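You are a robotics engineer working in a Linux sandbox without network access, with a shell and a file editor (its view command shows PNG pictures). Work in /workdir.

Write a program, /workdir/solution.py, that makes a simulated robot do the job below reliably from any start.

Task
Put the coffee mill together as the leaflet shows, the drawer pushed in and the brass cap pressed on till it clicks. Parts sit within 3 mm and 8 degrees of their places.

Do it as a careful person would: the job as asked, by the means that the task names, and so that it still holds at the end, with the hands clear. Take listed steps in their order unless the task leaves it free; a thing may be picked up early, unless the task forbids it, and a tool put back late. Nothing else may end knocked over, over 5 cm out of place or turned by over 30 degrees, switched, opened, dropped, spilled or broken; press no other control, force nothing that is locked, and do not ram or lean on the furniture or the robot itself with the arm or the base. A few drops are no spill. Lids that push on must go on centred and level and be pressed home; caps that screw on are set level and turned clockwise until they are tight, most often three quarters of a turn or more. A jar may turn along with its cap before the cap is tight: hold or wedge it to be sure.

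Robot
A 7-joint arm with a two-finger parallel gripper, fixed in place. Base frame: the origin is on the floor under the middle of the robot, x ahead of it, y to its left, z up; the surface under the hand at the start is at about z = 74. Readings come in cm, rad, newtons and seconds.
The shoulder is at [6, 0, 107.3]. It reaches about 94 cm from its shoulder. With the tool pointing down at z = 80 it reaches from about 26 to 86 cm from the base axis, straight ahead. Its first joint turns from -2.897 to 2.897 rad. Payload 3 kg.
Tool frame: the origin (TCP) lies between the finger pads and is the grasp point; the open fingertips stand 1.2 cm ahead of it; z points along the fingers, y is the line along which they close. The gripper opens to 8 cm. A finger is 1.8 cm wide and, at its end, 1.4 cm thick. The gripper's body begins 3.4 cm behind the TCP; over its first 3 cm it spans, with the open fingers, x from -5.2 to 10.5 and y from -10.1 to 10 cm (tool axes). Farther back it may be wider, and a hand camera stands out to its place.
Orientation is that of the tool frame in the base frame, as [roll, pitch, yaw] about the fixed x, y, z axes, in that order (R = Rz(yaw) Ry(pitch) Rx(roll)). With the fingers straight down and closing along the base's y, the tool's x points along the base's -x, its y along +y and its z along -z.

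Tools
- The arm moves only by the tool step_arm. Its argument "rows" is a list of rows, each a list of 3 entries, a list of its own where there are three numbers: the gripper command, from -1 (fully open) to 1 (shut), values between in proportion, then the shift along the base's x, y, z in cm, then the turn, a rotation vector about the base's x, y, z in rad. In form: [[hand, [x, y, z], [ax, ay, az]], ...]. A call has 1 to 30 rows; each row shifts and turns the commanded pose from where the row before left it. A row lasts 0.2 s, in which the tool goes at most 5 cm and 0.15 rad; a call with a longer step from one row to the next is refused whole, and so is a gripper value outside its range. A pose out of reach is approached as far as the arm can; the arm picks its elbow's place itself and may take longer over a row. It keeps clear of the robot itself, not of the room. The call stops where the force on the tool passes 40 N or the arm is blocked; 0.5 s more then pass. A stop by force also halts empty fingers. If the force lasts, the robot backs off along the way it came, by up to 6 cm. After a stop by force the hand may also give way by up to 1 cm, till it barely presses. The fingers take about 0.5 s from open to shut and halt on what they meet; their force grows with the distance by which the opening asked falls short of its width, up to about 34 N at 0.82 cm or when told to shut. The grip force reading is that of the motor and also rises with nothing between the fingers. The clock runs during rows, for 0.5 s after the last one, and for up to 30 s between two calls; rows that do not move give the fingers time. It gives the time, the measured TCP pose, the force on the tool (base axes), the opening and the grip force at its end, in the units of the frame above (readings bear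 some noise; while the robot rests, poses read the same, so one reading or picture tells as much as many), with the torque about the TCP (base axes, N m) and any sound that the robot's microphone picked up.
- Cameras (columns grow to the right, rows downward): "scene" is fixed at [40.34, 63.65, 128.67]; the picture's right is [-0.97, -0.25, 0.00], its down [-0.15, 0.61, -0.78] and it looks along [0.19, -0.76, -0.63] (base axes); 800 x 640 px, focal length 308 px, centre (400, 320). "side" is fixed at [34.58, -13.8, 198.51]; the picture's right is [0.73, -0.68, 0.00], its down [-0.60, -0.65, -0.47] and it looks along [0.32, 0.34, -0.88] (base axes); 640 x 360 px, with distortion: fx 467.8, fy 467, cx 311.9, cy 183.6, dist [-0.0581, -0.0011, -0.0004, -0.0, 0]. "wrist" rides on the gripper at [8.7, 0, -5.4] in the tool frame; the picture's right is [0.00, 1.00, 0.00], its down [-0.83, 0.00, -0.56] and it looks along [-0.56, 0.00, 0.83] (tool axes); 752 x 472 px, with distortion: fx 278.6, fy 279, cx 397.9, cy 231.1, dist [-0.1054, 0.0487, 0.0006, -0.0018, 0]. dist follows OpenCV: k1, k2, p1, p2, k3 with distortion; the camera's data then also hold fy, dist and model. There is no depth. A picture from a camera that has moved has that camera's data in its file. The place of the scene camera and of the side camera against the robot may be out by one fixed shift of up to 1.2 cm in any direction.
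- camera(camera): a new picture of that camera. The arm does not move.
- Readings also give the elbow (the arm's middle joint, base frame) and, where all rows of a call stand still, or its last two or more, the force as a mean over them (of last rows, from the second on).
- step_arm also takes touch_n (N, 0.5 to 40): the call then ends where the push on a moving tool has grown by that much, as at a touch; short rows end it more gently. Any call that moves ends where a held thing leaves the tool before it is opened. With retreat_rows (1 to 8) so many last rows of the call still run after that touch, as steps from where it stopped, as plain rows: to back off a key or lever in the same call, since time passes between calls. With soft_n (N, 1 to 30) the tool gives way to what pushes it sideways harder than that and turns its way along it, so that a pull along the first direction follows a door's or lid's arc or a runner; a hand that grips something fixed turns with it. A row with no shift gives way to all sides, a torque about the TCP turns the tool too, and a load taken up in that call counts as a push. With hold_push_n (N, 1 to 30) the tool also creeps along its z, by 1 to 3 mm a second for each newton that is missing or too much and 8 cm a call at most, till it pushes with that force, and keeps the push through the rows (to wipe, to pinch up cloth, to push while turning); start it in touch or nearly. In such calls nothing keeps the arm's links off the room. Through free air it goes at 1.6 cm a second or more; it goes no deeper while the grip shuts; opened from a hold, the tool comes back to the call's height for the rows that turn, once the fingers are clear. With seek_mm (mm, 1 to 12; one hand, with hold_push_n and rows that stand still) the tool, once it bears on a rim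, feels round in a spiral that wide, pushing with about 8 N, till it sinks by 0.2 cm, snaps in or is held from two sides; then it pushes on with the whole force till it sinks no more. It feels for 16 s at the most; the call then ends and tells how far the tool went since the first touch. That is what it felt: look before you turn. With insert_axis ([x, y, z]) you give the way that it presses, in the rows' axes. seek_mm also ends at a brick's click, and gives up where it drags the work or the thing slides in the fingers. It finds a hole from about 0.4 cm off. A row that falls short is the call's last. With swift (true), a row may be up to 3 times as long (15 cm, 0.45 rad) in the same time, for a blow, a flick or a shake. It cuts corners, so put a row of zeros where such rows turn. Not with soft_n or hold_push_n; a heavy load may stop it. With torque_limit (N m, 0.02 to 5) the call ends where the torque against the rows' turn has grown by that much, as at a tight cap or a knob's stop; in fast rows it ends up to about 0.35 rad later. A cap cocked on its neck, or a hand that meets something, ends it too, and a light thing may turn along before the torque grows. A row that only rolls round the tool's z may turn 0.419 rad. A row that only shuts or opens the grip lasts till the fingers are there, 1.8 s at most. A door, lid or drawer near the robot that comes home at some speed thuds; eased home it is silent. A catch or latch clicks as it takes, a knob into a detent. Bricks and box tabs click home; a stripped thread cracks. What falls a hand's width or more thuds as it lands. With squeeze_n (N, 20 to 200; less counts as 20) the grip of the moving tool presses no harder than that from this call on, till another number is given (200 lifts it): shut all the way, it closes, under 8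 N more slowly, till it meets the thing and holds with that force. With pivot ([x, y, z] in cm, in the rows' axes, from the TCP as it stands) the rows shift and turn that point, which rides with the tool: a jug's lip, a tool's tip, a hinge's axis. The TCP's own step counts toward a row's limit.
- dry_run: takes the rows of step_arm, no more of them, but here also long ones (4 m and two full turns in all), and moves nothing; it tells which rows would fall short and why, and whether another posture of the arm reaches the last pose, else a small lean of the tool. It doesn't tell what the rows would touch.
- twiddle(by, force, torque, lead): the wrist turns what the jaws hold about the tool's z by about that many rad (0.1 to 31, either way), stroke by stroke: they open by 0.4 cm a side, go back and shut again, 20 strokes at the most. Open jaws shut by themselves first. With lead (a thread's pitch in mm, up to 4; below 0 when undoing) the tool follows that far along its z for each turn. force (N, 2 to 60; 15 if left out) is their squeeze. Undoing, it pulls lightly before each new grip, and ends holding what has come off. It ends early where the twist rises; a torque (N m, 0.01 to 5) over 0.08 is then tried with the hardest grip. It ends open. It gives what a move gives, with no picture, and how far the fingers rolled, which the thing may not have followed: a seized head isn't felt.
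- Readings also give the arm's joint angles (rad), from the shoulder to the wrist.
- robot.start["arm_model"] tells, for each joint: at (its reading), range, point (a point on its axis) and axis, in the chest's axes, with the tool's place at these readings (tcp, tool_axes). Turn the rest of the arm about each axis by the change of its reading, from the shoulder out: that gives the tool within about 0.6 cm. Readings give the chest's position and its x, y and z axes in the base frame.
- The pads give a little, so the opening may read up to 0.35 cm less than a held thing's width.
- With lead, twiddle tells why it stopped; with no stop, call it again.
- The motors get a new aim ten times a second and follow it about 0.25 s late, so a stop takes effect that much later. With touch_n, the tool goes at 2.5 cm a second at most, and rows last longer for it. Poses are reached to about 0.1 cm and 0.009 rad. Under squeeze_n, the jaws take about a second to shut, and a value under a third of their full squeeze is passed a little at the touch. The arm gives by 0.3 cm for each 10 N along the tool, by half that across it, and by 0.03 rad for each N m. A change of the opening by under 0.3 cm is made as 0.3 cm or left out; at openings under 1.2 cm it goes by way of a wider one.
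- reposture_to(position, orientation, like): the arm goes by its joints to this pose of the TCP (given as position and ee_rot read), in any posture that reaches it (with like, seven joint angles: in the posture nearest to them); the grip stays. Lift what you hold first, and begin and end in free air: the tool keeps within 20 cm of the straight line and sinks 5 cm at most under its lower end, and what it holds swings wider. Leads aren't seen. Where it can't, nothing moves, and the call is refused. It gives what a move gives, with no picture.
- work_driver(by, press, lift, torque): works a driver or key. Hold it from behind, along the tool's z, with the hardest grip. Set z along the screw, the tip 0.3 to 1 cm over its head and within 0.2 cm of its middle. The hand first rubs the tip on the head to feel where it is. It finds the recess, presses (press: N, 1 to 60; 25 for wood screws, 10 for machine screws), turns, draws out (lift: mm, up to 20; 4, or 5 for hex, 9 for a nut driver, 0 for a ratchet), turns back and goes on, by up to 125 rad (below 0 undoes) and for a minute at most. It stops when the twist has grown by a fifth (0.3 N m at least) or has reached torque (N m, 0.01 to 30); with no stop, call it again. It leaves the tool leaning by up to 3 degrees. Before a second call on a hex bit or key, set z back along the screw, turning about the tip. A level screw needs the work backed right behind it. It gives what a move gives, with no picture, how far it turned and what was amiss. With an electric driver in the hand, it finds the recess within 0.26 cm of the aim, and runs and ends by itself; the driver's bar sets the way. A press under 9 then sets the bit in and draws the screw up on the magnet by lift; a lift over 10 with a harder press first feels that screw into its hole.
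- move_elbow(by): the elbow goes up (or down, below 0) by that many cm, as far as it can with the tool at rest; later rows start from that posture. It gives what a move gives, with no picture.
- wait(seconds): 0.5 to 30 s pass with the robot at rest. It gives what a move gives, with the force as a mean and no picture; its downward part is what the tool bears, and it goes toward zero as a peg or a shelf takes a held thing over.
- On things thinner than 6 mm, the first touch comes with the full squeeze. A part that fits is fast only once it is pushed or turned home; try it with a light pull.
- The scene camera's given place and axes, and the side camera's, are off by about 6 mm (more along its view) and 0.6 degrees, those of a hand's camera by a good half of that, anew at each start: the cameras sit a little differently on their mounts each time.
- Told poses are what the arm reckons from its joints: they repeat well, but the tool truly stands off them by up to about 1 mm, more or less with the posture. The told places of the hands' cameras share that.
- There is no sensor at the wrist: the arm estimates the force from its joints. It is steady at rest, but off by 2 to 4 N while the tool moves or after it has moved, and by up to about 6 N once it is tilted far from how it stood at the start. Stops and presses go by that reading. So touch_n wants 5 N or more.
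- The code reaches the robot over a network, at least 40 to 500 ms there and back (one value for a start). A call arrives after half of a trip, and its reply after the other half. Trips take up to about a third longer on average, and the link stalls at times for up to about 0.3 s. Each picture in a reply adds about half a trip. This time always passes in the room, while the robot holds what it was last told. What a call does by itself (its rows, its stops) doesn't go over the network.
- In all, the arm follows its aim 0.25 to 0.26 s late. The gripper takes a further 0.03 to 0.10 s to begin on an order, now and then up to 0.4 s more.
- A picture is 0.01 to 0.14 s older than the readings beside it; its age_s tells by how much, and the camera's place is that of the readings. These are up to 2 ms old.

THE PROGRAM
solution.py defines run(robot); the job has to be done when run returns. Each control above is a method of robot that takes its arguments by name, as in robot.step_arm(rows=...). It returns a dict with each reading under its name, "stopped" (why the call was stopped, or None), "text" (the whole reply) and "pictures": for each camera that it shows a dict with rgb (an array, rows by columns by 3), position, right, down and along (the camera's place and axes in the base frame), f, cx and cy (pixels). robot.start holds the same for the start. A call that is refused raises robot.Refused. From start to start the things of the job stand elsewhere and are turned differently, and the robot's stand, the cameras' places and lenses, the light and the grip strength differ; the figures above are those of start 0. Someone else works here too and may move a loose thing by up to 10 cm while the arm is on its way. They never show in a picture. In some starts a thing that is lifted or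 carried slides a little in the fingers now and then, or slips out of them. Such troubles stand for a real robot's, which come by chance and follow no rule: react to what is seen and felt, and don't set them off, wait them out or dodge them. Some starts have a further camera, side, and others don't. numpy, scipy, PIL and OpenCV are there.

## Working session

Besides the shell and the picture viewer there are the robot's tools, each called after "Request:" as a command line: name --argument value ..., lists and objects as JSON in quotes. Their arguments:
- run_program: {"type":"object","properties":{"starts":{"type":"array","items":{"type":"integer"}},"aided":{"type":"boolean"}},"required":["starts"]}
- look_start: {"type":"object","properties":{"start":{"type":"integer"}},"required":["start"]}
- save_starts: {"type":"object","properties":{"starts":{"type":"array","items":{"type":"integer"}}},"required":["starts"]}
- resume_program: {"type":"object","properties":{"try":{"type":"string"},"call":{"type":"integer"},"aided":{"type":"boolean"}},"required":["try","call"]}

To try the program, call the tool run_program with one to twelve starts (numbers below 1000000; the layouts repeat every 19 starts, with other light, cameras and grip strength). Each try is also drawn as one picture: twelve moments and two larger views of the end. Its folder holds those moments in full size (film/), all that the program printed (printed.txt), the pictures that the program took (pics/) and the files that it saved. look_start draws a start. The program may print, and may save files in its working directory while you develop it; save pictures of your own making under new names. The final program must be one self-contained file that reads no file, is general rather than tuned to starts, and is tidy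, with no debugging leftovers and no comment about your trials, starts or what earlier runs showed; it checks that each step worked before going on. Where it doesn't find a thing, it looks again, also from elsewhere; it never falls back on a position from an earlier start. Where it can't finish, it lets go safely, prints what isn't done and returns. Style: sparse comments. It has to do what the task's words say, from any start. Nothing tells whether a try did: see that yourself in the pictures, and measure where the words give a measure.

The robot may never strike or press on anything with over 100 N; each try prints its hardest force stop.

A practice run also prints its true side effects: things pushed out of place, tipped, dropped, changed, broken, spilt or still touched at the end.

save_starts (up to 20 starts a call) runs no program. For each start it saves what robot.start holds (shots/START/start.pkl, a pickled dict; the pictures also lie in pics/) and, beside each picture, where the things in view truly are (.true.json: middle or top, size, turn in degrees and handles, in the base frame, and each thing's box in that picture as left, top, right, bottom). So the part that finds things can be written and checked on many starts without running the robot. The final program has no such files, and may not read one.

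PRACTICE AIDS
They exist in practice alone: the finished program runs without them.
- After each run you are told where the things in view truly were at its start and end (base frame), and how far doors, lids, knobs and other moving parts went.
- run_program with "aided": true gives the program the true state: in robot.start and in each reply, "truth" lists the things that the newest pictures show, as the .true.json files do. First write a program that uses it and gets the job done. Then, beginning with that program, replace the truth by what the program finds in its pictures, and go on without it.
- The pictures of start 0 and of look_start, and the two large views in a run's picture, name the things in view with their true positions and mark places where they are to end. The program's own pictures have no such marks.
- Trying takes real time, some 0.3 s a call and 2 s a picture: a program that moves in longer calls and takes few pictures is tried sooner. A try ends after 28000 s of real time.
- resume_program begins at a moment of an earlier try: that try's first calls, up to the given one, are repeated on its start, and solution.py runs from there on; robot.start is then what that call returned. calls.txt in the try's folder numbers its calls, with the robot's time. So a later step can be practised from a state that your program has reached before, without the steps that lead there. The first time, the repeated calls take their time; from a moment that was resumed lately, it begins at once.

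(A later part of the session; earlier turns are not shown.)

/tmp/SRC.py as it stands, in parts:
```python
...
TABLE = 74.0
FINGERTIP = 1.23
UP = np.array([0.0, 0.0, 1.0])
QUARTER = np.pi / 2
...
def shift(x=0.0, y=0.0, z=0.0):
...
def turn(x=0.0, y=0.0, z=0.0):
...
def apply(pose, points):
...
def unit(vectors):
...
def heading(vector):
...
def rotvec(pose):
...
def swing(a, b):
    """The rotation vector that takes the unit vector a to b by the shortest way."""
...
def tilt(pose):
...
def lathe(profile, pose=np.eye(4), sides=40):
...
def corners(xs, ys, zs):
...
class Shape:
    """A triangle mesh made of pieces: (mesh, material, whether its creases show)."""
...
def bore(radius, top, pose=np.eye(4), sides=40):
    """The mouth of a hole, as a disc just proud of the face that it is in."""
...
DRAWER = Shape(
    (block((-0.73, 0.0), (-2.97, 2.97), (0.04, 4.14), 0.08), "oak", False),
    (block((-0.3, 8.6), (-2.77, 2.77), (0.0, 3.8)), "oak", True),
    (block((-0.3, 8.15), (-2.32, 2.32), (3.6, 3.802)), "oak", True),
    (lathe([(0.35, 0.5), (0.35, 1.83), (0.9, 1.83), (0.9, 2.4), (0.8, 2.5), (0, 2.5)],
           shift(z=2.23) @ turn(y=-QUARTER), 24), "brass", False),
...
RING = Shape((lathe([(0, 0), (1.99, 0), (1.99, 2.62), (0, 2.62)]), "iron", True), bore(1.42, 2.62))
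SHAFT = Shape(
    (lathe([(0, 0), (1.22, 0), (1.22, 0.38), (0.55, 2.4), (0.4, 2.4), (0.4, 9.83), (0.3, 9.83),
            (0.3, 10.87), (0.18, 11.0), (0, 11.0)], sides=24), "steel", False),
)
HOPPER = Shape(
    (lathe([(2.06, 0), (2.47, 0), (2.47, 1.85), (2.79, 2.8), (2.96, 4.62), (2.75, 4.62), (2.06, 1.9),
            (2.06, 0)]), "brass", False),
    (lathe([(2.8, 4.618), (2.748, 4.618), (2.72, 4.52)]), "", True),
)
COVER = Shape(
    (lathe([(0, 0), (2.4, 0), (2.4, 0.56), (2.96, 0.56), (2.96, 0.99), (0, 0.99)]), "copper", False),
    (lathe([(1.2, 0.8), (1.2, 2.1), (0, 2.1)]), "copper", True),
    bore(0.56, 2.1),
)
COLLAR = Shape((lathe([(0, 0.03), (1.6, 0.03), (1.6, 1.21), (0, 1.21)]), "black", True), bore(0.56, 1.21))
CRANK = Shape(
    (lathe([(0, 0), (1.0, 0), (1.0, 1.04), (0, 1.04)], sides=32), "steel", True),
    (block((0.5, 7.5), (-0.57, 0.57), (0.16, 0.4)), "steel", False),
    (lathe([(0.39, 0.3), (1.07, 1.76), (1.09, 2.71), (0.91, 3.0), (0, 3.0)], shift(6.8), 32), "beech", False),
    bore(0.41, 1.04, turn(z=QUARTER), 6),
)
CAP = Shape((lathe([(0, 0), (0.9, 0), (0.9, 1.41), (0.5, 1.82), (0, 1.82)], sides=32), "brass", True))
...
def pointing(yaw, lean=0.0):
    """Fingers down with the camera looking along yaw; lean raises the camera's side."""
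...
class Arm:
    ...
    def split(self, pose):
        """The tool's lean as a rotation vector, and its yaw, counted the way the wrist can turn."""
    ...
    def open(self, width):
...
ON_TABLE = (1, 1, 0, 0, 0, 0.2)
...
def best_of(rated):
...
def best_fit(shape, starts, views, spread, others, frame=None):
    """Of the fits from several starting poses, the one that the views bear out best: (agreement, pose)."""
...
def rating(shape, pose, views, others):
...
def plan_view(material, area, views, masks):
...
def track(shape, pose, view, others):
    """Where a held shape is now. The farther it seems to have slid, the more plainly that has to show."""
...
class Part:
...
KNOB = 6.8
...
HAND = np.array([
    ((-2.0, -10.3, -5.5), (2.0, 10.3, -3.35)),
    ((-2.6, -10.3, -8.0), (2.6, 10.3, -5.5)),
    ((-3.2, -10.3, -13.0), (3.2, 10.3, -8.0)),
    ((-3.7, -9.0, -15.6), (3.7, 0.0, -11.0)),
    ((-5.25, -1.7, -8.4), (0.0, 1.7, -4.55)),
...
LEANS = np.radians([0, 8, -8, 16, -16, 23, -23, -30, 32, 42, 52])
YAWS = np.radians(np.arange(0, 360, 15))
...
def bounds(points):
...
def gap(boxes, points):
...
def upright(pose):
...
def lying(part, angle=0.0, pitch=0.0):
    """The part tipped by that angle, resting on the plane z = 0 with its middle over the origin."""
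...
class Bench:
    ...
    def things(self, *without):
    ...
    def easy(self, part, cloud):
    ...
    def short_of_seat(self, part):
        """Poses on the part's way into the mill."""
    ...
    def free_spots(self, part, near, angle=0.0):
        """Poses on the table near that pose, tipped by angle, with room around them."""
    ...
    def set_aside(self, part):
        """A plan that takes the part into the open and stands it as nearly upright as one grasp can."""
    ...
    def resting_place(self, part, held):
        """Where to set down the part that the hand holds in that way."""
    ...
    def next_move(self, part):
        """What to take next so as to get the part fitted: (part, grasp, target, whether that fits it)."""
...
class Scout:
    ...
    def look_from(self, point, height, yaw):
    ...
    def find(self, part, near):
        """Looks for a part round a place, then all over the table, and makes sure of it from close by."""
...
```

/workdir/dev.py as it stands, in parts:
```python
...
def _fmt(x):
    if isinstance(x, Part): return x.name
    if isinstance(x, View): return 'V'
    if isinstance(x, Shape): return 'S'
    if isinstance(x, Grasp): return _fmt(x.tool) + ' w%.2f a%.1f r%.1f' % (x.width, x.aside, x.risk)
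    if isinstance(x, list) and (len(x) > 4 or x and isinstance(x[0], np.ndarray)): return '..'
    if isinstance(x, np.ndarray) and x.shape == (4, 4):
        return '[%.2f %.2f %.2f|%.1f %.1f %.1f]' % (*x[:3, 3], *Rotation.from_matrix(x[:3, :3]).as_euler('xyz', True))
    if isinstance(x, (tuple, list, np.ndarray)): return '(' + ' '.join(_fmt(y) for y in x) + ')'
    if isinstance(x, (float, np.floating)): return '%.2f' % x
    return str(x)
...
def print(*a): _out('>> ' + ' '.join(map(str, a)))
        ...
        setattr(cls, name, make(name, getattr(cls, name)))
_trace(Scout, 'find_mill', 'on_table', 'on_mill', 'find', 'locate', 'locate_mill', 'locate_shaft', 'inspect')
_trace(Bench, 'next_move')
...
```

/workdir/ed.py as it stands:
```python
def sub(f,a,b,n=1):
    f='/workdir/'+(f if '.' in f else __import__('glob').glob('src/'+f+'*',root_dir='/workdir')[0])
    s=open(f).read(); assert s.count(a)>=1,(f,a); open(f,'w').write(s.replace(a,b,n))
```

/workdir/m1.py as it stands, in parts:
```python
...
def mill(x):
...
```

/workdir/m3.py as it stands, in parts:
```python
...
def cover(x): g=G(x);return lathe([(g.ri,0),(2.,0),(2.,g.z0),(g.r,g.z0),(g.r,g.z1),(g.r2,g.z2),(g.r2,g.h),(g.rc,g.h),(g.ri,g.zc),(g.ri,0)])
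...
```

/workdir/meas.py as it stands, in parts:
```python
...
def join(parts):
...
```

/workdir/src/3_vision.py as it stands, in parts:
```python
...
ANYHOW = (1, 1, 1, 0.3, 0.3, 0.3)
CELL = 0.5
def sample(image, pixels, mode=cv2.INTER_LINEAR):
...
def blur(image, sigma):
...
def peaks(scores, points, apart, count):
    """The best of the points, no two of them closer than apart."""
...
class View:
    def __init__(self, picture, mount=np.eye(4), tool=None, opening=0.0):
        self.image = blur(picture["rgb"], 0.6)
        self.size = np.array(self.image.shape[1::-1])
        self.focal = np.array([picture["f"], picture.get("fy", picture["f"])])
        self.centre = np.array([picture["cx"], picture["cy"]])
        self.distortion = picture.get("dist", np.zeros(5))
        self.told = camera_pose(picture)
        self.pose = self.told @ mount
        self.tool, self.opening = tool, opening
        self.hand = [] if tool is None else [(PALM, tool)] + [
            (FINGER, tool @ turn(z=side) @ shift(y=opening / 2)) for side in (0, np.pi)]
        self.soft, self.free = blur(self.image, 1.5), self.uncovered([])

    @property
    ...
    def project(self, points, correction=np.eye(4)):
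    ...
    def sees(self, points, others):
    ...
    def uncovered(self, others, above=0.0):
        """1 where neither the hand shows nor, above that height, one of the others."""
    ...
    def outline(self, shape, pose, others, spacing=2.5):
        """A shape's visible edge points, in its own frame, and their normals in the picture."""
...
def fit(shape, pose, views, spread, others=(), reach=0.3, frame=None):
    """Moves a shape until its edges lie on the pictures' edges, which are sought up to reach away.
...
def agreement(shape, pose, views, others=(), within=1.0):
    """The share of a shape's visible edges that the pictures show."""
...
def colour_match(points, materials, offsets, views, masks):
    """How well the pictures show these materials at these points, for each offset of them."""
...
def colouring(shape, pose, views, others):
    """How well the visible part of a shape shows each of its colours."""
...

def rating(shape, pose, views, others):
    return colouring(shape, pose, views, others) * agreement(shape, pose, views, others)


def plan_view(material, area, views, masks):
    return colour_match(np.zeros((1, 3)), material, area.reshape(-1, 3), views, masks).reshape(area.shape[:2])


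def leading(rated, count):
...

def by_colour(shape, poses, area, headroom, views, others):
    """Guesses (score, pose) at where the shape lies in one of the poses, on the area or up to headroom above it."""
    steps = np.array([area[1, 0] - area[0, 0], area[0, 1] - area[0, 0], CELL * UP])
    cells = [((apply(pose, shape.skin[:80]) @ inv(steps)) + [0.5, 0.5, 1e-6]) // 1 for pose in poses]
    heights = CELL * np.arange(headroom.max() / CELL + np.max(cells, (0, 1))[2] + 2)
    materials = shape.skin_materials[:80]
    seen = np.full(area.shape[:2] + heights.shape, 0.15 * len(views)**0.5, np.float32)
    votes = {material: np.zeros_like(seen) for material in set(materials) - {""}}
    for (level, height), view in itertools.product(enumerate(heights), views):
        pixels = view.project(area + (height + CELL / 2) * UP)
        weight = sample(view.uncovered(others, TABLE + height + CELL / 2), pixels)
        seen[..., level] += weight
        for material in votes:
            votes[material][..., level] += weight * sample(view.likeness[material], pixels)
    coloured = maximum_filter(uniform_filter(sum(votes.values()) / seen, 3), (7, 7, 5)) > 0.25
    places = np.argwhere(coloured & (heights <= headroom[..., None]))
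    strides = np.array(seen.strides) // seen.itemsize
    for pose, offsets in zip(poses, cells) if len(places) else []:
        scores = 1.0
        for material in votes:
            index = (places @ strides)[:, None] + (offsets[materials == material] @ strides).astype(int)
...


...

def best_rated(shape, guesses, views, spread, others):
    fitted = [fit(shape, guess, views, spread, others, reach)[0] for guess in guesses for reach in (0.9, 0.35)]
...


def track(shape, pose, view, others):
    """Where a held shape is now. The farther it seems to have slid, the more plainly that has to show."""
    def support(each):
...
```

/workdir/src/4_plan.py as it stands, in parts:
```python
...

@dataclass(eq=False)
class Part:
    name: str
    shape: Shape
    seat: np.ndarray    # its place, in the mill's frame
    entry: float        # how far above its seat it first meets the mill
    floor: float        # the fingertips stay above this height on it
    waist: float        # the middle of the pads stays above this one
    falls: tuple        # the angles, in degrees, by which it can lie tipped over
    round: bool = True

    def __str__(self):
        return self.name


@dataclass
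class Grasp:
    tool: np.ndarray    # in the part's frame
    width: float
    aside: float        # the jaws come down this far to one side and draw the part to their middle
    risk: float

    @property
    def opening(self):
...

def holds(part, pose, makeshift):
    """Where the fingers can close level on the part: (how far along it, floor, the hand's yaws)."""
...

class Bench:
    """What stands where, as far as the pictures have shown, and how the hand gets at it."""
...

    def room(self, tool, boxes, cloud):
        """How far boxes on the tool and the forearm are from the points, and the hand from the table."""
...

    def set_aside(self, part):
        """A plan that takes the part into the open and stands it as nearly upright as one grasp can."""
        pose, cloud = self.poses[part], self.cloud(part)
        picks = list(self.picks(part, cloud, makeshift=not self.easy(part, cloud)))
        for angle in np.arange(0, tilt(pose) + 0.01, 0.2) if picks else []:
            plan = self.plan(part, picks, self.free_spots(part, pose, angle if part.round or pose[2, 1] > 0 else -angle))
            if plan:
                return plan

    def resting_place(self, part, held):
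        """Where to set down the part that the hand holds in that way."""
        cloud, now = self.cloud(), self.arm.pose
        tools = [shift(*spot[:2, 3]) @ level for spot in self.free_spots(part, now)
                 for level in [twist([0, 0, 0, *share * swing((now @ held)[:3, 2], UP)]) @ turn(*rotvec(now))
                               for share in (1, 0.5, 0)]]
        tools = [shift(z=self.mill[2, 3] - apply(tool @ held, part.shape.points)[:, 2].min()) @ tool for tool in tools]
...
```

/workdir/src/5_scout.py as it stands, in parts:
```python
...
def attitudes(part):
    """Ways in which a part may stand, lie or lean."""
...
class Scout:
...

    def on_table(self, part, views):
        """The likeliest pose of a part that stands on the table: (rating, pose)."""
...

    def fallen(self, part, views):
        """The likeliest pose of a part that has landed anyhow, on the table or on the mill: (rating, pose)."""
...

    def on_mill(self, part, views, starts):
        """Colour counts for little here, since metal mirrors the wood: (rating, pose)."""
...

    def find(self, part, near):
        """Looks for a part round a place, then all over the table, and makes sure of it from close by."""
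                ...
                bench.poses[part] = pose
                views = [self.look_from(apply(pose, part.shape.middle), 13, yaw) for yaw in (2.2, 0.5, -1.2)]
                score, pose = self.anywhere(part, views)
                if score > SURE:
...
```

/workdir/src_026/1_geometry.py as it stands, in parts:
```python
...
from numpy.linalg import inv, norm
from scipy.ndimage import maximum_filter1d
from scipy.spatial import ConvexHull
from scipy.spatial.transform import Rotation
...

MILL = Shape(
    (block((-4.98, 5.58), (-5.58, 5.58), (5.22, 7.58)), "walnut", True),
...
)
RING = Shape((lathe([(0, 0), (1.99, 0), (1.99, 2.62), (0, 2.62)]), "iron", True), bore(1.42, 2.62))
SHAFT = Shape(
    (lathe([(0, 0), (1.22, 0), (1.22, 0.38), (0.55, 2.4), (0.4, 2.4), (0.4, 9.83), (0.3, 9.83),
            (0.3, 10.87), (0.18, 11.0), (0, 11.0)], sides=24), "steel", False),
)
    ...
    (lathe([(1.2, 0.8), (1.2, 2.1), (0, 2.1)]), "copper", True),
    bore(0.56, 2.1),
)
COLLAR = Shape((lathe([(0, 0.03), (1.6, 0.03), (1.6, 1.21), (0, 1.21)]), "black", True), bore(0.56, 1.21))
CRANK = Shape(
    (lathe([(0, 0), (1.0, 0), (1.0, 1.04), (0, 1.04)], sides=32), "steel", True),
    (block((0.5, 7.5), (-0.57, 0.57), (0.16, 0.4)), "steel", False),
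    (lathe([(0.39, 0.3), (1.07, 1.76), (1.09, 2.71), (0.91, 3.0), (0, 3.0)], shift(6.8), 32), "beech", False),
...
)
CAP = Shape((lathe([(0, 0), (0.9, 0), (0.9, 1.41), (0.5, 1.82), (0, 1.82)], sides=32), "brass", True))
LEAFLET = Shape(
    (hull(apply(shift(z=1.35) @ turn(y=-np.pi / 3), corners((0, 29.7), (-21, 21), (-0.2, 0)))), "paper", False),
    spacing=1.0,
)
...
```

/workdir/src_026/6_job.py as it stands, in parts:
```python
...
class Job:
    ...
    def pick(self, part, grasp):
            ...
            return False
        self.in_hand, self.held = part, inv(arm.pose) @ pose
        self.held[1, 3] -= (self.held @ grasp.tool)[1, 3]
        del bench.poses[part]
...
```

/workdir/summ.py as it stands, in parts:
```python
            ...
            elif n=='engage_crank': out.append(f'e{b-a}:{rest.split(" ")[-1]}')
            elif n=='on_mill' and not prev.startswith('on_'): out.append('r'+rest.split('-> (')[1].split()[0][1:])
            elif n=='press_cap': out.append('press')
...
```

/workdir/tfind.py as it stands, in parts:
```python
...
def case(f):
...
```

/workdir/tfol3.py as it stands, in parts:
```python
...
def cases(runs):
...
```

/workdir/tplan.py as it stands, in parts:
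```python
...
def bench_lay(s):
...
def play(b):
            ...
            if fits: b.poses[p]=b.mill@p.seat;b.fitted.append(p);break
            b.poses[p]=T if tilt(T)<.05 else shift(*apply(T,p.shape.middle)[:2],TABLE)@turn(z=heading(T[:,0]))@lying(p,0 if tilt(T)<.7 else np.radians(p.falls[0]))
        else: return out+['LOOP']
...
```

```bash
cd /workdir && cat > /tmp/e3.py <<'EOF'
from ed import sub
s=open('src/3_vision.py').read()
a=s.index('def by_colour(');b=s.index('def best_rated(')
s=s[:a]+'''def by_colour(shape, poses, area, allowed, views, others):
    """Guesses (score, pose) at where on the area the shape lies in one of the poses."""
    steps = np.array([area[1, 0] - area[0, 0], area[0, 1] - area[0, 0], CELL * UP])
    cells = [(apply(pose, shape.skin[:80]) @ inv(steps) + [0.5, 0.5, 1e-6]) // 1 for pose in poses]
    heights = CELL * np.arange(0.5, np.max(cells, (0, 1))[2] + 1)
    materials, masks = shape.skin_materials[:80], [view.uncovered(others) for view in views]
    seen = np.full(area.shape[:2] + heights.shape, 0.15 * len(views)**0.5, np.float32)
    votes = {material: np.zeros_like(seen) for material in set(materials) - {""}}
    for (level, height), (view, mask) in itertools.product(enumerate(heights), zip(views, masks)):
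        pixels = view.project(area + height * UP)
        weight = sample(mask, pixels)
        seen[..., level] += weight
        for material in votes:
            votes[material][..., level] += weight * sample(view.likeness[material], pixels)
    likely = allowed & (maximum_filter(blur(sum(votes.values())[..., 1] / seen[..., 1], 1), 7) > 0.3)
    strides = np.array(seen.strides) // seen.itemsize
    for pose, offsets in zip(poses, cells) if likely.any() else []:
        scores = 1.0
        for material in votes:
            index = np.flatnonzero(likely)[:, None] * len(heights) + (offsets[materials == material] @ strides).astype(int)
            share = votes[material].take(index, mode="clip").sum(1) / seen.take(index, mode="clip").sum(1)
            scores *= share**(index.shape[1] / (materials != "").sum())
        yield from ((score, shift(*place) @ pose) for score, place in peaks(scores, area[likely], 2.5, 8))


def by_edges(shape, guess, offsets, views, others):
    """Shifts a guess by the offset that suits the pictures' edges and colours best: (score, pose)."""
    edges = [np.zeros((len(offsets), 8 * len(views)))]
    for view in views:
        points, normals = view.outline(shape, guess, others, spacing=6)
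        if len(points):
            xx, xy, yy = np.moveaxis(sample(view.grain, view.project(offsets[:, None] + apply(guess, points))), -1, 0)
            x, y = normals.T
            edges.append(np.maximum((xx - yy) * (x * x - y * y) + 4 * xy * x * y, 0))
    colour = colour_match(apply(guess, shape.skin[:40]), shape.skin_materials[:40], offsets, views, [view.free for view in views])
    scores = np.hstack(edges).mean(1) * (0.5 + colour)
    return scores.max(), shift(*offsets[scores.argmax()]) @ guess


def exposure(shape, pose, views, others):
    """How much of a shape the views would show from close by."""
    points = apply(pose, shape.skin[:100])
    return np.mean([view.sees(points, others).mean() * min(1, 28 / norm(view.eye - points[0])) for view in views])


def sunk(shape, pose, others):
    """Whether a shape would reach well into one of the others."""
    points = apply(inv(pose), np.vstack([apply(place, other.cloud) for other, place in others]))
    points = points[norm(points - shape.middle, axis=1) < shape.radius]
    nearest = KDTree(shape.skin).query(points, 4)[1]
    return (((shape.skin[nearest] - points[:, None]) * shape.skin_normals[nearest]).sum(2).min(1) > 0.3).sum() > 2


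'''+s[b:]
open('src/3_vision.py','w').write(s)
sub('1','import maximum_filter, uniform_filter','import maximum_filter')
sub('1','import ConvexHull','import ConvexHull, KDTree')
sub('3','''        self.soft, self.free = blur(self.image, 1.5), self.uncovered([])
''','''        self.free = self.uncovered([])
        dy, dx = np.gradient(self.image, axis=(0, 1))
        tensor = blur(np.dstack([(dx * dx).sum(2), (dx * dy).sum(2), (dy * dy).sum(2)]), 1.5)
        self.grain = tensor / (tensor[..., :1] + tensor[..., 2:] + 25)    # the way that edges run, and how clearly
''')
s=open('src/5_scout.py').read()
a=s.index('    def fallen(');b=s.index('    def on_mill(')
s=s[:a]+'''    def fallen_all(self, part, views):
        bench, shape, poses = self.bench, part.shape, attitudes(part)
        others = bench.things(part)
        wiggles = corners(*[np.arange(-0.5, 0.6, 0.25)] * 2, (-0.5, -0.25, 0, 0.3))
        out = []
        groups = [leading(by_colour(shape, poses, self.area, self.top, views, others), 200)]
        for x, z, depth, width in LEDGES:
            offsets = corners(np.arange(-depth, depth + 0.1, CELL), np.arange(-width, width + 0.1, CELL), [0]) @ bench.mill[:3, :3].T
            groups.append(leading((by_edges(shape, shift(*apply(bench.mill, [x, 0, z])) @ pose, offsets, views, []) for pose in poses), 30))
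        for g, guesses in enumerate(groups):
            for score, guess in sorted((by_edges(shape, guess, wiggles, views, others) for guess in guesses if not sunk(shape, shift(z=.3) @ guess, others)), key=lambda e: -e[0])[:10 if g == 0 else 4]:
                for reach in (0.6, 0.25):
                    pose = fit(shape, guess, views, ANYHOW, others, reach)[0]
                    out.append((g, score, agreement(shape, pose, views, others), colouring(shape, pose, views, others), exposure(shape, pose, views, others), sunk(shape, pose, others), pose))
        return out

'''+s[b:]
s=s.replace('SWEEP =','LEDGES = (-7.5, 1.0, 1, 6), (0, 7.58, 5, 5), (0, 6.8, 1, 1), (0, 12.4, 2.5, 2.5)\nSWEEP =')
open('src/5_scout.py','w').write(s)
EOF
python -c "exec(open('/tmp/e3.py').read())"
cat > tfind2.py <<'EOF'
from tfind import *
os.makedirs('v/cand',exist_ok=True)
for pat in sys.argv[1:]:
    for f in sorted(glob.glob(f'v/finds/{pat}*')):
        sc,part,V,tr=case(f)
        if not tr: continue
        t=time.time();C=sc.fallen_all(part,V)
        C=[(*c[:6],norm(apply(c[6],part.shape.middle)-tr[-1]['centre']),np.degrees(tilt(c[6]))) for c in C];pickle.dump((part.name,len(V),tr[-1],C),open('v/cand/'+f[8:],'wb'))
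        key=lambda c:c[2]*(.3+c[3])*min(1,c[4]/.6)
        fm=lambda L:'g%d e%.2f a%.2f c%.2f x%.2f s%d %.1f/%d'%max(L,key=key) if L else '-'
        print(f[8:-4],part.name[:6],len(V),'z%.1f t%s'%(tr[-1]['centre'][2]-74,tr[-1].get('tilt',0)),'| T',fm([c for c in C if c[6]<1]),'| F',fm([c for c in C if c[6]>=1 and not c[5]]),'%.0fs'%(time.time()-t),flush=True)
EOF
export OMP_NUM_THREADS=1 OPENBLAS_NUM_THREADS=1; (python tfind2.py $(cat v/h1) > v/o1 2>&1 &  python tfind2.py $(cat v/h2) > v/o2 2>&1; wait); cat v/o1 v/o2
```

```text
025_start12_0190 burr s 3 z0.8 t95 | T g0 e0.53 a0.62 c0.63 x0.98 s0 0.2/94 | F g0 e0.59 a0.58 c0.64 x0.98 s0 1.6/66 11s
025_start12_0201 burr s 3 z0.8 t95 | T g0 e0.53 a0.57 c0.73 x0.91 s0 0.2/95 | F g0 e0.59 a0.57 c0.66 x0.62 s0 1.5/92 9s
025_start4_0195 burr s 3 z2.8 t72 | T g0 e0.42 a0.58 c0.51 x0.89 s0 0.6/75 | F g0 e0.42 a0.43 c0.51 x0.77 s0 1.3/88 11s
025_start4_0206 burr s 3 z2.8 t72 | T g0 e0.61 a0.67 c0.58 x0.95 s0 0.2/71 | F g0 e0.44 a0.52 c0.47 x0.70 s0 2.0/116 11s
025_start4_0231 burr s 7 z2.8 t72 | T g0 e0.51 a0.75 c0.65 x0.54 s0 0.2/72 | F g0 e0.34 a0.40 c0.59 x0.54 s0 1.3/51 23s
026_start11_0333 hopper 3 z2.9 t80 | T g0 e0.73 a0.86 c0.58 x1.00 s0 0.1/80 | F g1 e0.33 a0.59 c0.21 x0.55 s0 24.2/106 13s
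026_start11_0344 hopper 3 z2.9 t80 | T g0 e0.60 a0.71 c0.58 x1.00 s0 0.0/80 | F g1 e0.31 a0.76 c0.11 x0.20 s0 19.7/107 12s
026_start14_0235 ring b 3 z8.2 t28 | T g3 e0.60 a0.88 c0.25 x0.76 s1 0.1/27 | F g4 e0.17 a0.36 c0.18 x1.00 s0 7.8/76 9s
026_start14_0246 ring b 3 z8.2 t28 | T g3 e0.44 a0.81 c0.23 x0.76 s1 0.1/27 | F g4 e0.20 a0.28 c0.39 x0.95 s0 6.5/145 12s
026_start15_0686 crank 3 z1.2 t76 | T g0 e0.54 a0.77 c0.60 x0.97 s0 0.1/76 | F g0 e0.40 a0.58 c0.55 x0.97 s0 2.3/85 23s
026_start15_0711 crank 3 z1.2 t76 | T g0 e0.51 a0.84 c0.65 x1.00 s0 0.1/76 | F g0 e0.42 a0.45 c0.53 x1.00 s0 2.2/96 20s
026_start15_0722 crank 3 z1.2 t76 | T g0 e0.44 a0.67 c0.55 x1.00 s0 0.1/77 | F g0 e0.32 a0.39 c0.45 x1.00 s0 2.0/82 19s
026_start18_0086 drawer 3 z9.6 t0 | T g2 e0.65 a0.92 c0.77 x1.00 s0 0.1/0 | F g2 e0.61 a0.70 c0.76 x0.96 s0 1.8/178 37s
026_start18_0097 drawer 3 z9.6 t0 | T g2 e0.48 a0.88 c0.64 x0.82 s0 0.1/0 | F g2 e0.49 a0.58 c0.63 x0.93 s0 1.7/179 38s
026_start1_0207 ring b 3 z8.9 t180 | T g2 e0.31 a0.87 c0.10 x1.00 s0 0.2/179 | F g0 e0.28 a0.60 c0.48 x0.53 s0 16.1/66 11s
026_start1_0218 ring b 3 z8.9 t180 | T g2 e0.28 a0.86 c0.16 x0.64 s0 0.2/179 | F g0 e0.26 a0.42 c0.52 x1.00 s0 15.9/94 10s
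026_start7_0187 ring b 3 z8.5 t53 | T g3 e0.31 a0.80 c0.26 x0.76 s1 0.1/126 | F g4 e0.14 a0.36 c0.06 x1.00 s0 7.0/128 8s
026_start7_0199 ring b 3 z8.5 t53 | T g3 e0.25 a0.77 c0.26 x0.77 s1 0.1/126 | F g4 e0.25 a0.29 c0.21 x0.86 s0 6.0/151 11s
026_start9_0183 ring b 3 z2.0 t90 | T g0 e0.72 a0.89 c0.70 x1.00 s0 0.1/90 | F g2 e0.25 a0.68 c0.07 x0.32 s0 23.9/76 8s
```

```bash
cd /workdir && cat > vcrop.py <<'EOF'
from tfind import *
rows=[]
for fs in sys.argv[1:]:
  ims=[]
  for f in fs.split(','):
    sc,part,V,tr=case(glob.glob(f'v/finds/{f}*')[0]);c=np.array([tr[-1]['centre']])
    for v in V[:3]:
        p=v.project(c)[0];r=1.15*part.shape.radius*280/norm(v.eye-c[0])
        im=cv2.getRectSubPix((255*(np.clip(v.image,0,255)/255)**.55).astype(np.uint8)[...,::-1].copy(),(int(2*r),int(2*r)),tuple(map(float,p)))
        ims.append(cv2.resize(im,(230,230),interpolation=cv2.INTER_CUBIC))
  rows.append(np.hstack(ims))
cv2.imwrite('v/a.png',np.vstack(rows))
EOF
ls v/finds | grep -E "026_start9_0[12]" | tr '\n' ' '; python vcrop.py 026_start1_0218,026_start1_0256 026_start1_0185,026_start9_019 026_start7_0199,026_start14_0246
```

```text
026_start9_0115.pkl 026_start9_0126.pkl 026_start9_0183.pkl 026_start9_0194.pkl 026_start9_0217.pkl 026_start9_0228.pkl 
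```

View /workdir/v/a.png

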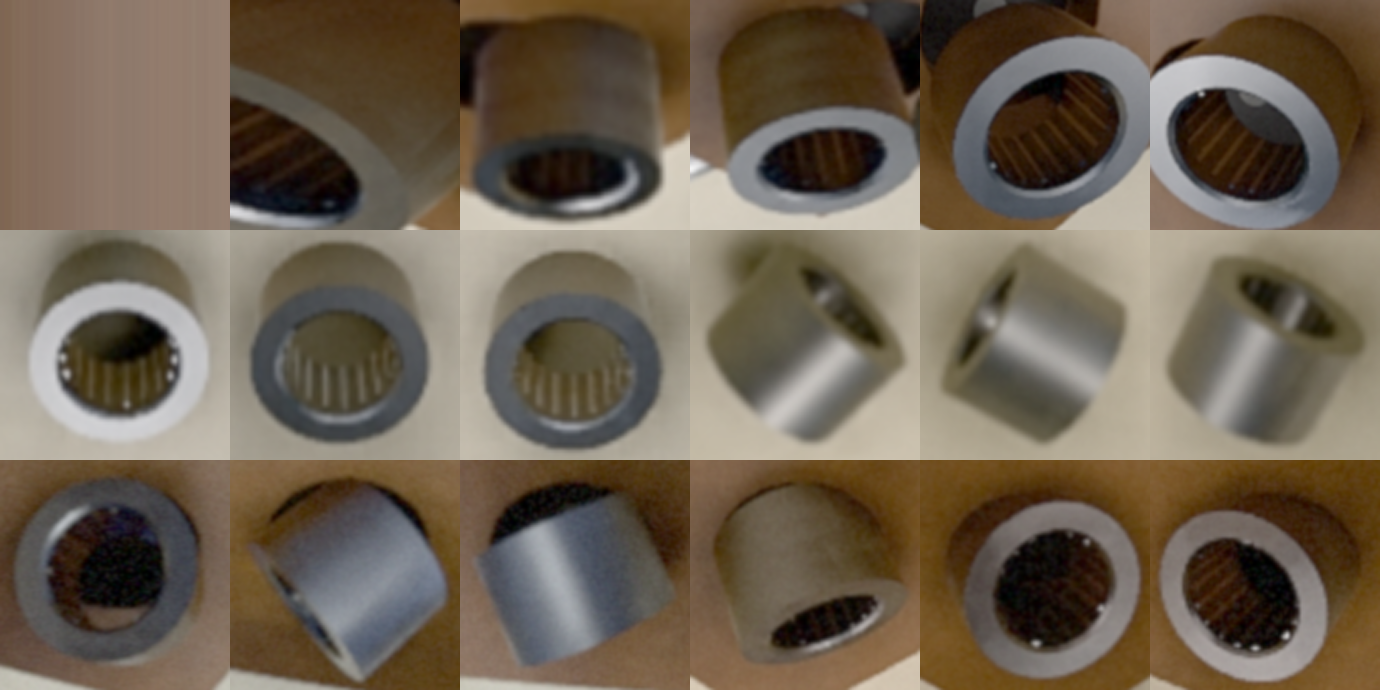

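```bash
cd /workdir && cat > /tmp/e4.py <<'EOF'
from ed import sub
def cut(f,a,b,new):
    import glob
    f=glob.glob('src/'+f+'*')[0];s=open(f).read();i=s.index(a);j=s.index(b,i);open(f,'w').write(s[:i]+new+s[j:])
# shapes
sub('1','''MILL = Shape(''','''UNDER = turn(x=np.pi)
MILL = Shape(''')
sub('1','''RING = Shape((lathe([(0, 0), (1.99, 0), (1.99, 2.62), (0, 2.62)]), "iron", True), bore(1.42, 2.62))''','''RING = Shape(
    (lathe([(0, 0), (1.99, 0), (1.99, 2.62), (0, 2.62)]), "iron", True),
    bore(1.42, 2.62), bore(1.42, 0, UNDER),
)''')
sub('1','''    bore(0.56, 2.1),''','''    bore(0.56, 2.1), bore(0.56, 0, UNDER),''')
sub('1','''COLLAR = Shape((lathe([(0, 0.03), (1.6, 0.03), (1.6, 1.21), (0, 1.21)]), "black", True), bore(0.56, 1.21))''','''COLLAR = Shape(
    (lathe([(0, 0.03), (1.6, 0.03), (1.6, 1.21), (0, 1.21)]), "black", True),
    bore(0.56, 1.21), bore(0.56, -0.03, UNDER),
)''')
sub('1','''CAP = Shape((lathe([(0, 0), (0.9, 0), (0.9, 1.41), (0.5, 1.82), (0, 1.82)], sides=32), "brass", True))''','''CAP = Shape(
    (lathe([(0, 0), (0.9, 0), (0.9, 1.41), (0.5, 1.82), (0, 1.82)], sides=32), "brass", True),
    bore(0.35, 0, UNDER),
)''')
# vision
cut('3','def exposure(','def track(','')
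cut('3','def rating(','def plan_view(','''def exposure(shape, pose, views, others):
    """1 if three of the views would show most of the shape from close by."""
    points = apply(pose, shape.skin[:100])
    shares = [view.sees(points, others).mean() * min(1, 35 / norm(view.eye - points[0])) for view in views]
    return min(1, np.mean(sorted(shares)[-3:]) / 0.7)


''')
# scout
cut('5','    def on_table(','    def find(self','''    def rating(self, part, pose, views):
        """On the mill colour counts for little, since metal mirrors the wood."""
        sight = part.shape, pose, views, self.bench.things(part)
        colour = colouring(*sight)
        if apply(pose, part.shape.points)[:, 2].min() > TABLE + 0.7 and norm((pose - self.bench.mill)[:2, 3]) < 14:
            colour = min(0.6, 6 * colour)
        return colour * agreement(*sight)

    def likeliest(self, part, guesses, views, spread):
        """Fits the part from each guess and gives the best that is possible: (rating, pose)."""
        others = self.bench.things(part)
        fits = [fit(part.shape, guess, views, spread, others, reach)[0] for guess in guesses for reach in (0.8, 0.3)]
        return best_of((self.rating(part, pose, views) * exposure(part.shape, pose, views, others), squared(part, pose))
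                       for pose in fits if not self.bench.overlaps(part, pose))

    def on_table(self, part, views):
        poses = [turn(z=yaw) @ lying(part) for yaw in ([0] if part.round else YAWS)]
        guesses = by_colour(part.shape, poses, self.area, self.top, views, self.bench.things(part))
        return self.likeliest(part, leading(guesses, 8 + len(poses) // 4), views, ON_TABLE)

    def fallen(self, part, views):
        bench, poses, others = self.bench, attitudes(part), self.bench.things(part)

        def sifted(guesses, count):
            possible = [guess for guess in leading(guesses, 15 * count) if not bench.overlaps(part, shift(z=0.3) @ guess)]
            return leading((by_edges(part.shape, guess, WIGGLES, views, others) for guess in possible), count)

        guesses = sifted(by_colour(part.shape, poses, self.area, self.top, views, others), 12)
        for x, z, depth, width in LEDGES:
            middle = shift(*apply(bench.mill, [x, 0, z]))
            offsets = corners(np.arange(-depth, depth + 0.1, CELL), np.arange(-width, width + 0.1, CELL), [0]) @ bench.mill[:3, :3].T
            guesses += sifted((by_edges(part.shape, middle @ pose, offsets, views, []) for pose in poses), 3)
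        return self.likeliest(part, guesses, views, ANYHOW)

    def on_mill(self, part, views, starts):
        spread = (0.2, 0.2, 0.1) + ((0, 0, 0) if part.round else (0.02, 0.02, 0.1))
        pose = best_fit(part.shape, starts, views, spread, self.bench.things(part))[1]
        return self.rating(part, pose, views), pose

    def anywhere(self, part, views):
        """The part's likeliest pose, be it standing, fallen or on the mill: (rating, pose)."""
        bench = self.bench
        usual, odd = [self.on_table(part, views)], [self.fallen(part, views)]
        if part is PARTS[len(bench.fitted)]:
            usual.append(self.on_mill(part, views, [bench.mill @ part.seat]))
            odd.append(self.on_mill(part, views, bench.short_of_seat(part)))
        return best_of(usual + [(0.85 * score, pose) for score, pose in odd])

''')
sub('5','''                views = [self.look_from(apply(pose, part.shape.middle), 13, yaw) for yaw in (2.2, 0.5, -1.2)]
''','''                middle = apply(pose, part.shape.middle)
                views = [self.look_from(middle, middle[2] - TABLE + 12, yaw) for yaw in (2.2, 0.5, -1.2)]
''')
sub('5','''LEDGES = (-7.5, 1.0, 1, 6), (0, 7.58, 5, 5), (0, 6.8, 1, 1), (0, 12.4, 2.5, 2.5)
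''','''WIGGLES = corners(np.arange(-0.5, 0.6, 0.25), np.arange(-0.5, 0.6, 0.25), (-0.5, -0.25, 0, 0.3))
# Where a part may land on the mill: x, z, half depth and half width of its sill, socket, top and cover.
LEDGES = (-7.5, 1.0, 1, 6), (0, 6.8, 1, 1), (0, 7.58, 5, 5), (0, 12.4, 2.5, 2.5)
''')
# plan
sub('4','''    falls: tuple        # the angles, in degrees, by which it can lie tipped over
''','''    steady: float       # let go at up to this tilt, it rights itself
''')
cut('4','@dataclass\nclass Grasp','KNOB = ','''@dataclass
class Grasp:
    approach: np.ndarray    # the tool's pose in the part's frame before the jaws close
    tool: np.ndarray        # the same after they have drawn the part into line
    opening: float
    width: float
    risk: float

    def at(self, pose):
        return pose @ self.approach


PARTS = drawer, ring, shaft, hopper, cover, collar, crank, cap = (
    Part("drawer", DRAWER, shift(-5.1, 0, 1), 0.0, 2.45, 2.0, 0.9, round=False),
    Part("ring burr", RING, shift(z=6.1), 1.5, 1.65, 1.3, 0.8),
    Part("burr shaft", SHAFT, shift(z=6.1), 2.6, 0.0, 7.87, 0.2),
    Part("hopper", HOPPER, shift(z=7.6), 1.1, 2.8, 2.0, 0.6),
    Part("cover", COVER, shift(z=11.6), 5.5, 1.12, 0.5, 1.2),
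    Part("collar", COLLAR, shift(z=13.7), 3.4, 0.17, 0.6, 1.0),
    Part("crank", CRANK, shift(z=14.9) @ turn(z=-QUARTER), 2.2, 0.13, 0.5, 0.4, round=False),
    Part("cap", CAP, shift(z=16.15), 0.95, 0.2, 0.8, 0.6),
)
''')
cut('4','def holds(','class Bench','''def squared(part, pose):
    """The same pose, told the way that lying() does; a slight tilt is taken for none."""
    axis = -pose[:3, 2] if part in (ring, collar) and pose[2, 2] < 0 else pose[:3, 2]
    if axis[2] > 0.99:
        attitude = turn(z=heading(pose[:3, 0]))
    else:
        attitude = turn(z=heading(axis)) @ turn(y=norm(swing(UP, axis))) if part.round else turn(*rotvec(pose))
    return shift(*apply(pose, part.shape.middle)) @ attitude @ shift(*-part.shape.middle)


def holds(part, pose, makeshift):
    """Where the part can be held: (x, floor, waist, whether it is round there, risk)."""
    found = [(2.8 * (part is drawer), part.floor, part.waist, part.round, 0.0)]
    if makeshift and part is drawer:
        found.append((6.5, part.floor, part.waist, False, 0.0))
    if makeshift and part is crank:
        found.append((KNOB, 1.4, part.waist, True, 0.0))
    if part is shaft and not upright(pose):
        found += [(0.0, -1.0, waist, True, 0.5 * abs(waist - 6.4) - 0.7) for waist in (0.6, 3.5, 5.0, 6.4, 9.2, 10.2)]
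    return found


def manners(part, makeshift):
    """How far ahead of the hold, how much higher and with what lean the hand may close."""
    found = [(0.0, 0.0, lean) for lean in LEANS]
    if makeshift and part is not shaft:
        found += itertools.product((0.45, -0.45), [0.0], LEANS)
    if makeshift and part in (drawer, collar, cap):
        found += itertools.product((0.0, 0.45, -0.45), [0.43 if part is collar else 0.6], np.radians(np.arange(-12, 17, 4)))
    return found


def closings(part, pose, is_round, makeshift):
    """The hand's yaws from which the jaws can line the part up: (yaw, the turn that takes, whether by its ends)."""
    limit = 0.2 if not makeshift else 1.1 if part is shaft else 0.55
    for yaw in heading(pose[:3, 2 if is_round and tilt(pose) > 0.01 else 0]) + YAWS:
        across = (inv(pose) @ turn(z=yaw))[:3, 1]
        by_ends = part is not shaft and abs(across[2]) > 0.7
        lining_up = swing(across, unit(across * ([0, 0, 1] if by_ends else [is_round, 1, 0]) + [0, 1e-6, 0]))
        if norm(lining_up) < limit:
            yield yaw, lining_up, by_ends


def grasps(part, pose, makeshift):
    """Ways to take the part where it lies. The makeshift ones do for moving it about, not for fitting it."""
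    bottom, top = bounds(apply(pose, part.shape.points))[0, :, 2]
    for along, floor, waist, is_round, risk in holds(part, pose, makeshift):
        for yaw, lining_up, by_ends in closings(part, pose, is_round, makeshift):
            for ahead, higher, lean in manners(part, makeshift):
                hand = pointing(yaw, lean)
                tips = apply(hand, [(-0.9, 0, FINGERTIP), (0.9, 0, FINGERTIP)])
                point = apply(pose, [along, 0, max(waist, floor + higher - (tips @ pose[:3, 2]).min())])
                point[2] = max(top - 0.9 if by_ends else point[2], bottom + 0.12 - tips[:, 2].min())
                approach = inv(pose) @ shift(*point + apply(turn(z=yaw), [ahead, 0, 0])) @ hand
                grasp = closed(part, approach, lining_up, risk + 2 * (abs(ahead) + higher + by_ends) + 4 * norm(lining_up))
                if grasp:
                    yield grasp
                if grasp and makeshift and is_round and 1.5 < grasp.width < 6 and norm(lining_up) < 0.1:
                    for aside in np.array([1, -1]) * (3.4 - grasp.width / 2):
                        yield Grasp(grasp.approach @ shift(y=aside), grasp.tool, 8.0, grasp.width, grasp.risk + 2)


def closed(part, approach, lining_up, risk):
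    """The grasp that comes of closing the jaws there, if the part fits the hand."""
    def between(tool, reach):
        x, y, z = apply(inv(tool), part.shape.cloud).T
        return y[(abs(x) < reach) & (z < FINGERTIP)]

    tool = shift(*approach[:3, 3]) @ turn(*lining_up) @ shift(*-approach[:3, 3]) @ approach
    local, gripped = apply(inv(tool), part.shape.cloud), between(tool, 0.9)
    if len(gripped) and gap(HAND[:1], local[local[:, 2] < -2]) > 0.1 and gap(HAND[1:], local[local[:, 2] < -4]) > 0.5:
        centring = shift(y=(gripped.min() + gripped.max()) / 2)
        span = max(np.ptp(gripped), 2 * abs(between(approach @ centring, 1.0)).max(initial=0))
        if span < 7:
            return Grasp(approach @ centring, tool @ centring, min(8.0, span + 1.6), np.ptp(gripped), risk)


''')
sub('4','''    def room(self, tool''','''    def overlaps(self, part, pose):
        """Whether the part would reach well into something; the mill's socket and shaft do not count."""
        shape = part.shape
        points = np.vstack([apply(place, other.cloud) for other, place in self.things(part)])
        points = points[norm(points - apply(pose, shape.middle), axis=1) < shape.radius]
        points = apply(inv(pose), points[norm((points - self.mill[:3, 3])[:, :2], axis=1) > 2.1])
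        nearest = KDTree(shape.skin).query(points, 4)[1]
        depths = ((shape.skin[nearest] - points[:, None]) * shape.skin_normals[nearest]).sum(2).min(1)
        return (depths > 0.3).sum() > 2

    def room(self, tool''')
cut('4','    def set_aside(','    def resting_place(','''    def set_aside(self, part):
        """A plan that takes the part into the open and, if one grasp can, stands it upright."""
        pose, cloud = self.poses[part], self.cloud(part)
        picks = list(self.picks(part, cloud, makeshift=not (upright(pose) and self.easy(part, cloud))))
        endings = [(angle, 0) for angle in np.arange(0, part.steady + 0.01, 0.2)]
        endings += [(part.steady, height) for height in (1, 2, 3) if part is cover]
        endings += [(QUARTER, 0), (1.9, 0), (tilt(pose), 0)]
        for angle, height in endings:
            if picks and angle <= tilt(pose):
                spots = self.free_spots(part, pose, angle if part.round or pose[2, 1] > 0 else -angle)
                plan = self.plan(part, picks, [shift(z=height) @ spot for spot in spots])
                if plan:
                    return plan

''')
sub('6','''        self.in_hand, self.held = part, inv(arm.pose) @ pose
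''','''        self.in_hand, self.held = part, inv(grasp.tool) @ grasp.approach @ inv(arm.pose) @ pose
''')
sub('dev.py',"""' w%.2f a%.1f r%.1f' % (x.width, x.aside, x.risk)""","""' w%.2f o%.1f r%.1f' % (x.width, x.opening, x.risk)""")
sub('dev.py',"'on_table', ","'on_table', 'fallen', ")
sub('summ.py',"not prev.startswith('on_')","prev not in('on_table','on_mill','fallen')")
sub('tplan.py',"0 if tilt(T)<.7 else np.radians(p.falls[0])","0 if tilt(T)<p.steady+.02 else np.radians({shaft:94.7,hopper:82,crank:76,cover:180}.get(p,90) if tilt(T)<2 else 180)*(1 if p.round or T[2,1]>0 else -1)")
EOF
python -c "exec(open('/tmp/e4.py').read())"
cat > tfall.py <<'EOF'
"""planner on random fallen poses"""
from tplan import *
rng=np.random.default_rng(int(sys.argv[1]))
N=int(sys.argv[2]);cases=[(shaft,94.7),(shaft,94.7),(ring,90),(hopper,82),(cover,180),(crank,76),(cap,90),(drawer,0),(drawer,90),(cap,180),(collar,0),(hopper,0),(crank,0),(shaft,0)]
if len(sys.argv)>3: cases=[cases[int(i)] for i in sys.argv[3].split(',')]
for k in range(N):
    part,a=cases[k%len(cases)];s=rng.integers(19);b=bench_lay(s);i=PARTS.index(part)
    for p in PARTS[:i]: b.poses[p]=b.mill@p.seat;b.fitted.append(p)
    while True:
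        r,t=rng.uniform(7,20),rng.uniform(0,6.3);T=b.mill@shift(r*np.cos(t),r*np.sin(t))@turn(z=rng.uniform(0,6.3))@lying(part,np.radians(a));P=apply(T,part.shape.cloud)
        if KDTree(b.cloud(part)).query(P)[0].min()>.35 and apply(inv(b.leaflet),P)[:,0].mean()<-1: break
    b.poses[part]=T;t0=time.time();out=[];where=apply(inv(b.mill)@T,part.shape.middle)[:2].round(1)
    for _ in range(7):
        try: p,g,T2,fits=b.next_move(part)
        except Failed: out.append('FAILED');break
        if fits: break
        lean=lambda X:int(round(np.degrees(np.arctan2(X[2,0],-X[2,2]))))
        out.append(p.name[-4:] if p is not part else '%d>%d r%.1f t%d h%.0f'%(lean(g.at(b.poses[p])),lean(T2@g.tool),g.risk,np.degrees(tilt(T2)),apply(T2,p.shape.points)[:,2].min()-74))
        b.poses[p]=T2 if tilt(T2)<.05 else shift(*apply(T2,p.shape.middle)[:2],TABLE)@turn(z=heading(T2[:,2 if p.round else 0]))@lying(p,0 if tilt(T2)<p.steady+.02 else np.radians({shaft:94.7,hopper:82,crank:76,cover:180}.get(p,90) if tilt(T2)<2 else 180)*(1 if p.round or T2[2,1]>0 else -1))
    else: out.append('LOOP')
    print(s,part.name[-5:],a,where,'|'.join(out),'%.0fs'%(time.time()-t0),flush=True)
EOF
export OMP_NUM_THREADS=1 OPENBLAS_NUM_THREADS=1; (timeout 560 python tfall.py 0 14 > v/o1 2>&1 &  timeout 560 python tfind.py $(cat v/h1 v/h2) 023_start17 > v/o2 2>&1; wait); cat v/o1 v/o2
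```

```text
16 shaft 94.7 [-15.8  -4.6] -8>87 r0.0 t0 h0 9s
12 shaft 94.7 [17.6  0.3] rank|0>-5 r4.3 t90 h0|-16>79 r-0.7 t0 h0 26s
10  burr 90 [ 7.4 14.7] -16>63 r3.0 t11 h-0 54s
0 opper 82 [-4.4 13.3] -23>59 r0.0 t0 h-0 7s
025_start12_0190 burr s 3 3 true z0.8 t95 | stand 0.18  5.2/  0 | fallen 0.38  0.3/ 92 agr 0.61 1+12s
025_start12_0201 burr s 3 3 true z0.8 t95 | stand 0.19  5.1/  0 | fallen 0.40  0.6/ 84 agr 0.53 1+9s
025_start4_0195 burr s 3 3 true z2.8 t72 | stand 0.12  3.8/  0 | fallen 0.27  0.1/ 70 agr 0.53 1+12s
025_start4_0206 burr s 3 3 true z2.8 t72 | stand 0.11  4.9/  0 | fallen 0.39  0.2/ 72 agr 0.66 1+12s
025_start4_0231 burr s 7 7 true z2.8 t72 | stand 0.15  3.1/  0 | fallen 0.48  0.2/ 72 agr 0.73 2+23s
026_start11_0333 hopper 3 3 true z2.9 t80 | stand 0.24  0.6/  0 | fallen 0.49  0.1/ 80 agr 0.85 1+12s
026_start11_0344 hopper 3 3 true z2.9 t80 | stand 0.15  0.6/  0 | fallen 0.41  0.0/ 80 agr 0.71 1+11s
026_start14_0235 ring b 3 3 true z8.2 t28 | stand 0.04 15.5/  0 | fallen 0.51  0.1/ 26 agr 0.89 0+9s
026_start14_0246 ring b 3 3 true z8.2 t28 | stand 0.04 12.1/  0 | fallen 0.47  0.1/ 27 agr 0.81 1+13s
026_start15_0686 crank 3 3 true z1.2 t76 | stand 0.26  0.9/  0 | fallen 0.45  0.1/ 76 agr 0.75 1+23s
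026_start15_0711 crank 3 3 true z1.2 t76 | stand 0.25  0.6/  0 | fallen 0.54  0.1/ 76 agr 0.83 1+20s
026_start15_0722 crank 3 3 true z1.2 t76 | stand 0.17  0.7/  0 | fallen 0.36  0.1/ 79 agr 0.64 1+19s
026_start18_0086 drawer 3 3 true z9.6 t0 | stand 0.00 - | fallen 0.56  0.1/  0 agr 0.92 2+36s
026_start18_0097 drawer 3 3 true z9.6 t0 | stand 0.05 16.9/  0 | fallen 0.53  0.1/  0 agr 0.87 2+36s
026_start1_0207 ring b 3 3 true z8.9 t180 | stand 0.15 15.8/  0 | fallen 0.50  0.2/  0 agr 0.87 1+12s
026_start1_0218 ring b 3 3 true z8.9 t180 | stand 0.16 16.1/  0 | fallen 0.47  0.2/  0 agr 0.84 1+11s
026_start7_0187 ring b 3 3 true z8.5 t53 | stand 0.00 - | fallen 0.45  0.0/ 53 agr 0.75 0+9s
026_start7_0199 ring b 3 3 true z8.5 t53 | stand 0.03 12.5/  0 | fallen 0.46  0.1/ 53 agr 0.78 1+11s
026_start3_0445 cover 3 0  | stand 0.00 - | fallen 0.42 ?/175 agr 0.66 0+12s
026_start9_0183 ring b 3 3 true z2.0 t90 | stand 0.22  0.7/  0 | fallen 0.60  0.1/ 89 agr 0.85 0+8s
023_start17_0045 ring b 3 3 true z1.3 t0 | stand 0.65  0.1/  0 | fallen 0.66  0.1/  0 agr 0.89 1+9s
023_start17_0056 ring b 3 3 true z1.3 t0 | stand 0.60  0.1/  0 | fallen 0.61  0.1/  0 agr 0.88 1+10s
023_start17_0082 cap 3 3 true z0.9 t90 | stand 0.25  0.1/  0 | fallen 0.28  0.5/158 agr 0.57 0+8s
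023_start17_0093 cap 3 3 true z0.9 t90 | stand 0.25  0.1/  0 | fallen 0.34  0.1/157 agr 0.60 0+8s
023_start17_0167 ring b 3 3 true z1.3 t0 | stand 0.59  0.1/  0 | fallen 0.62  0.1/  0 agr 0.93 1+10s
023_start17_0178 ring b 3 3 true z1.3 t0 | stand 0.57  0.1/  0 | fallen 0.59  0.1/  0 agr 0.89 1+10s
023_start17_0217 ring b 3 3 true z7.4 t0 | stand 0.00 - | fallen 0.36  0.1/  0 agr 0.85 0+9s
023_start17_0228 ring b 3 3 true z7.4 t0 | stand 0.04 27.3/  0 | fallen 0.15  0.8/ 18 agr 0.85 1+6s
023_start17_0254 ring b 7 7 true z7.4 t0 | stand 0.00 - | fallen 0.37  0.1/  0 agr 0.89 1+16s
023_start17_0265 ring b 3 3 true z7.4 t0 | stand 0.02 11.2/  0 | fallen 0.33  0.1/  0 agr 0.80 1+11s
023_start17_0279 ring b 3 3 true z7.4 t0 | stand 0.00 - | fallen 0.39  0.1/  0 agr 0.90 0+9s
023_start17_0290 ring b 3 3 true z7.4 t0 | stand 0.03 11.3/  0 | fallen 0.36  0.1/  0 agr 0.84 1+11s
023_start17_0312 ring b 3 3 true z7.4 t0 | stand 0.00 - | fallen 0.39  0.1/  0 agr 0.89 1+9s
023_start17_0323 ring b 3 3 true z7.4 t0 | stand 0.02 11.1/  0 | fallen 0.33  0.1/  0 agr 0.79 1+11s
```

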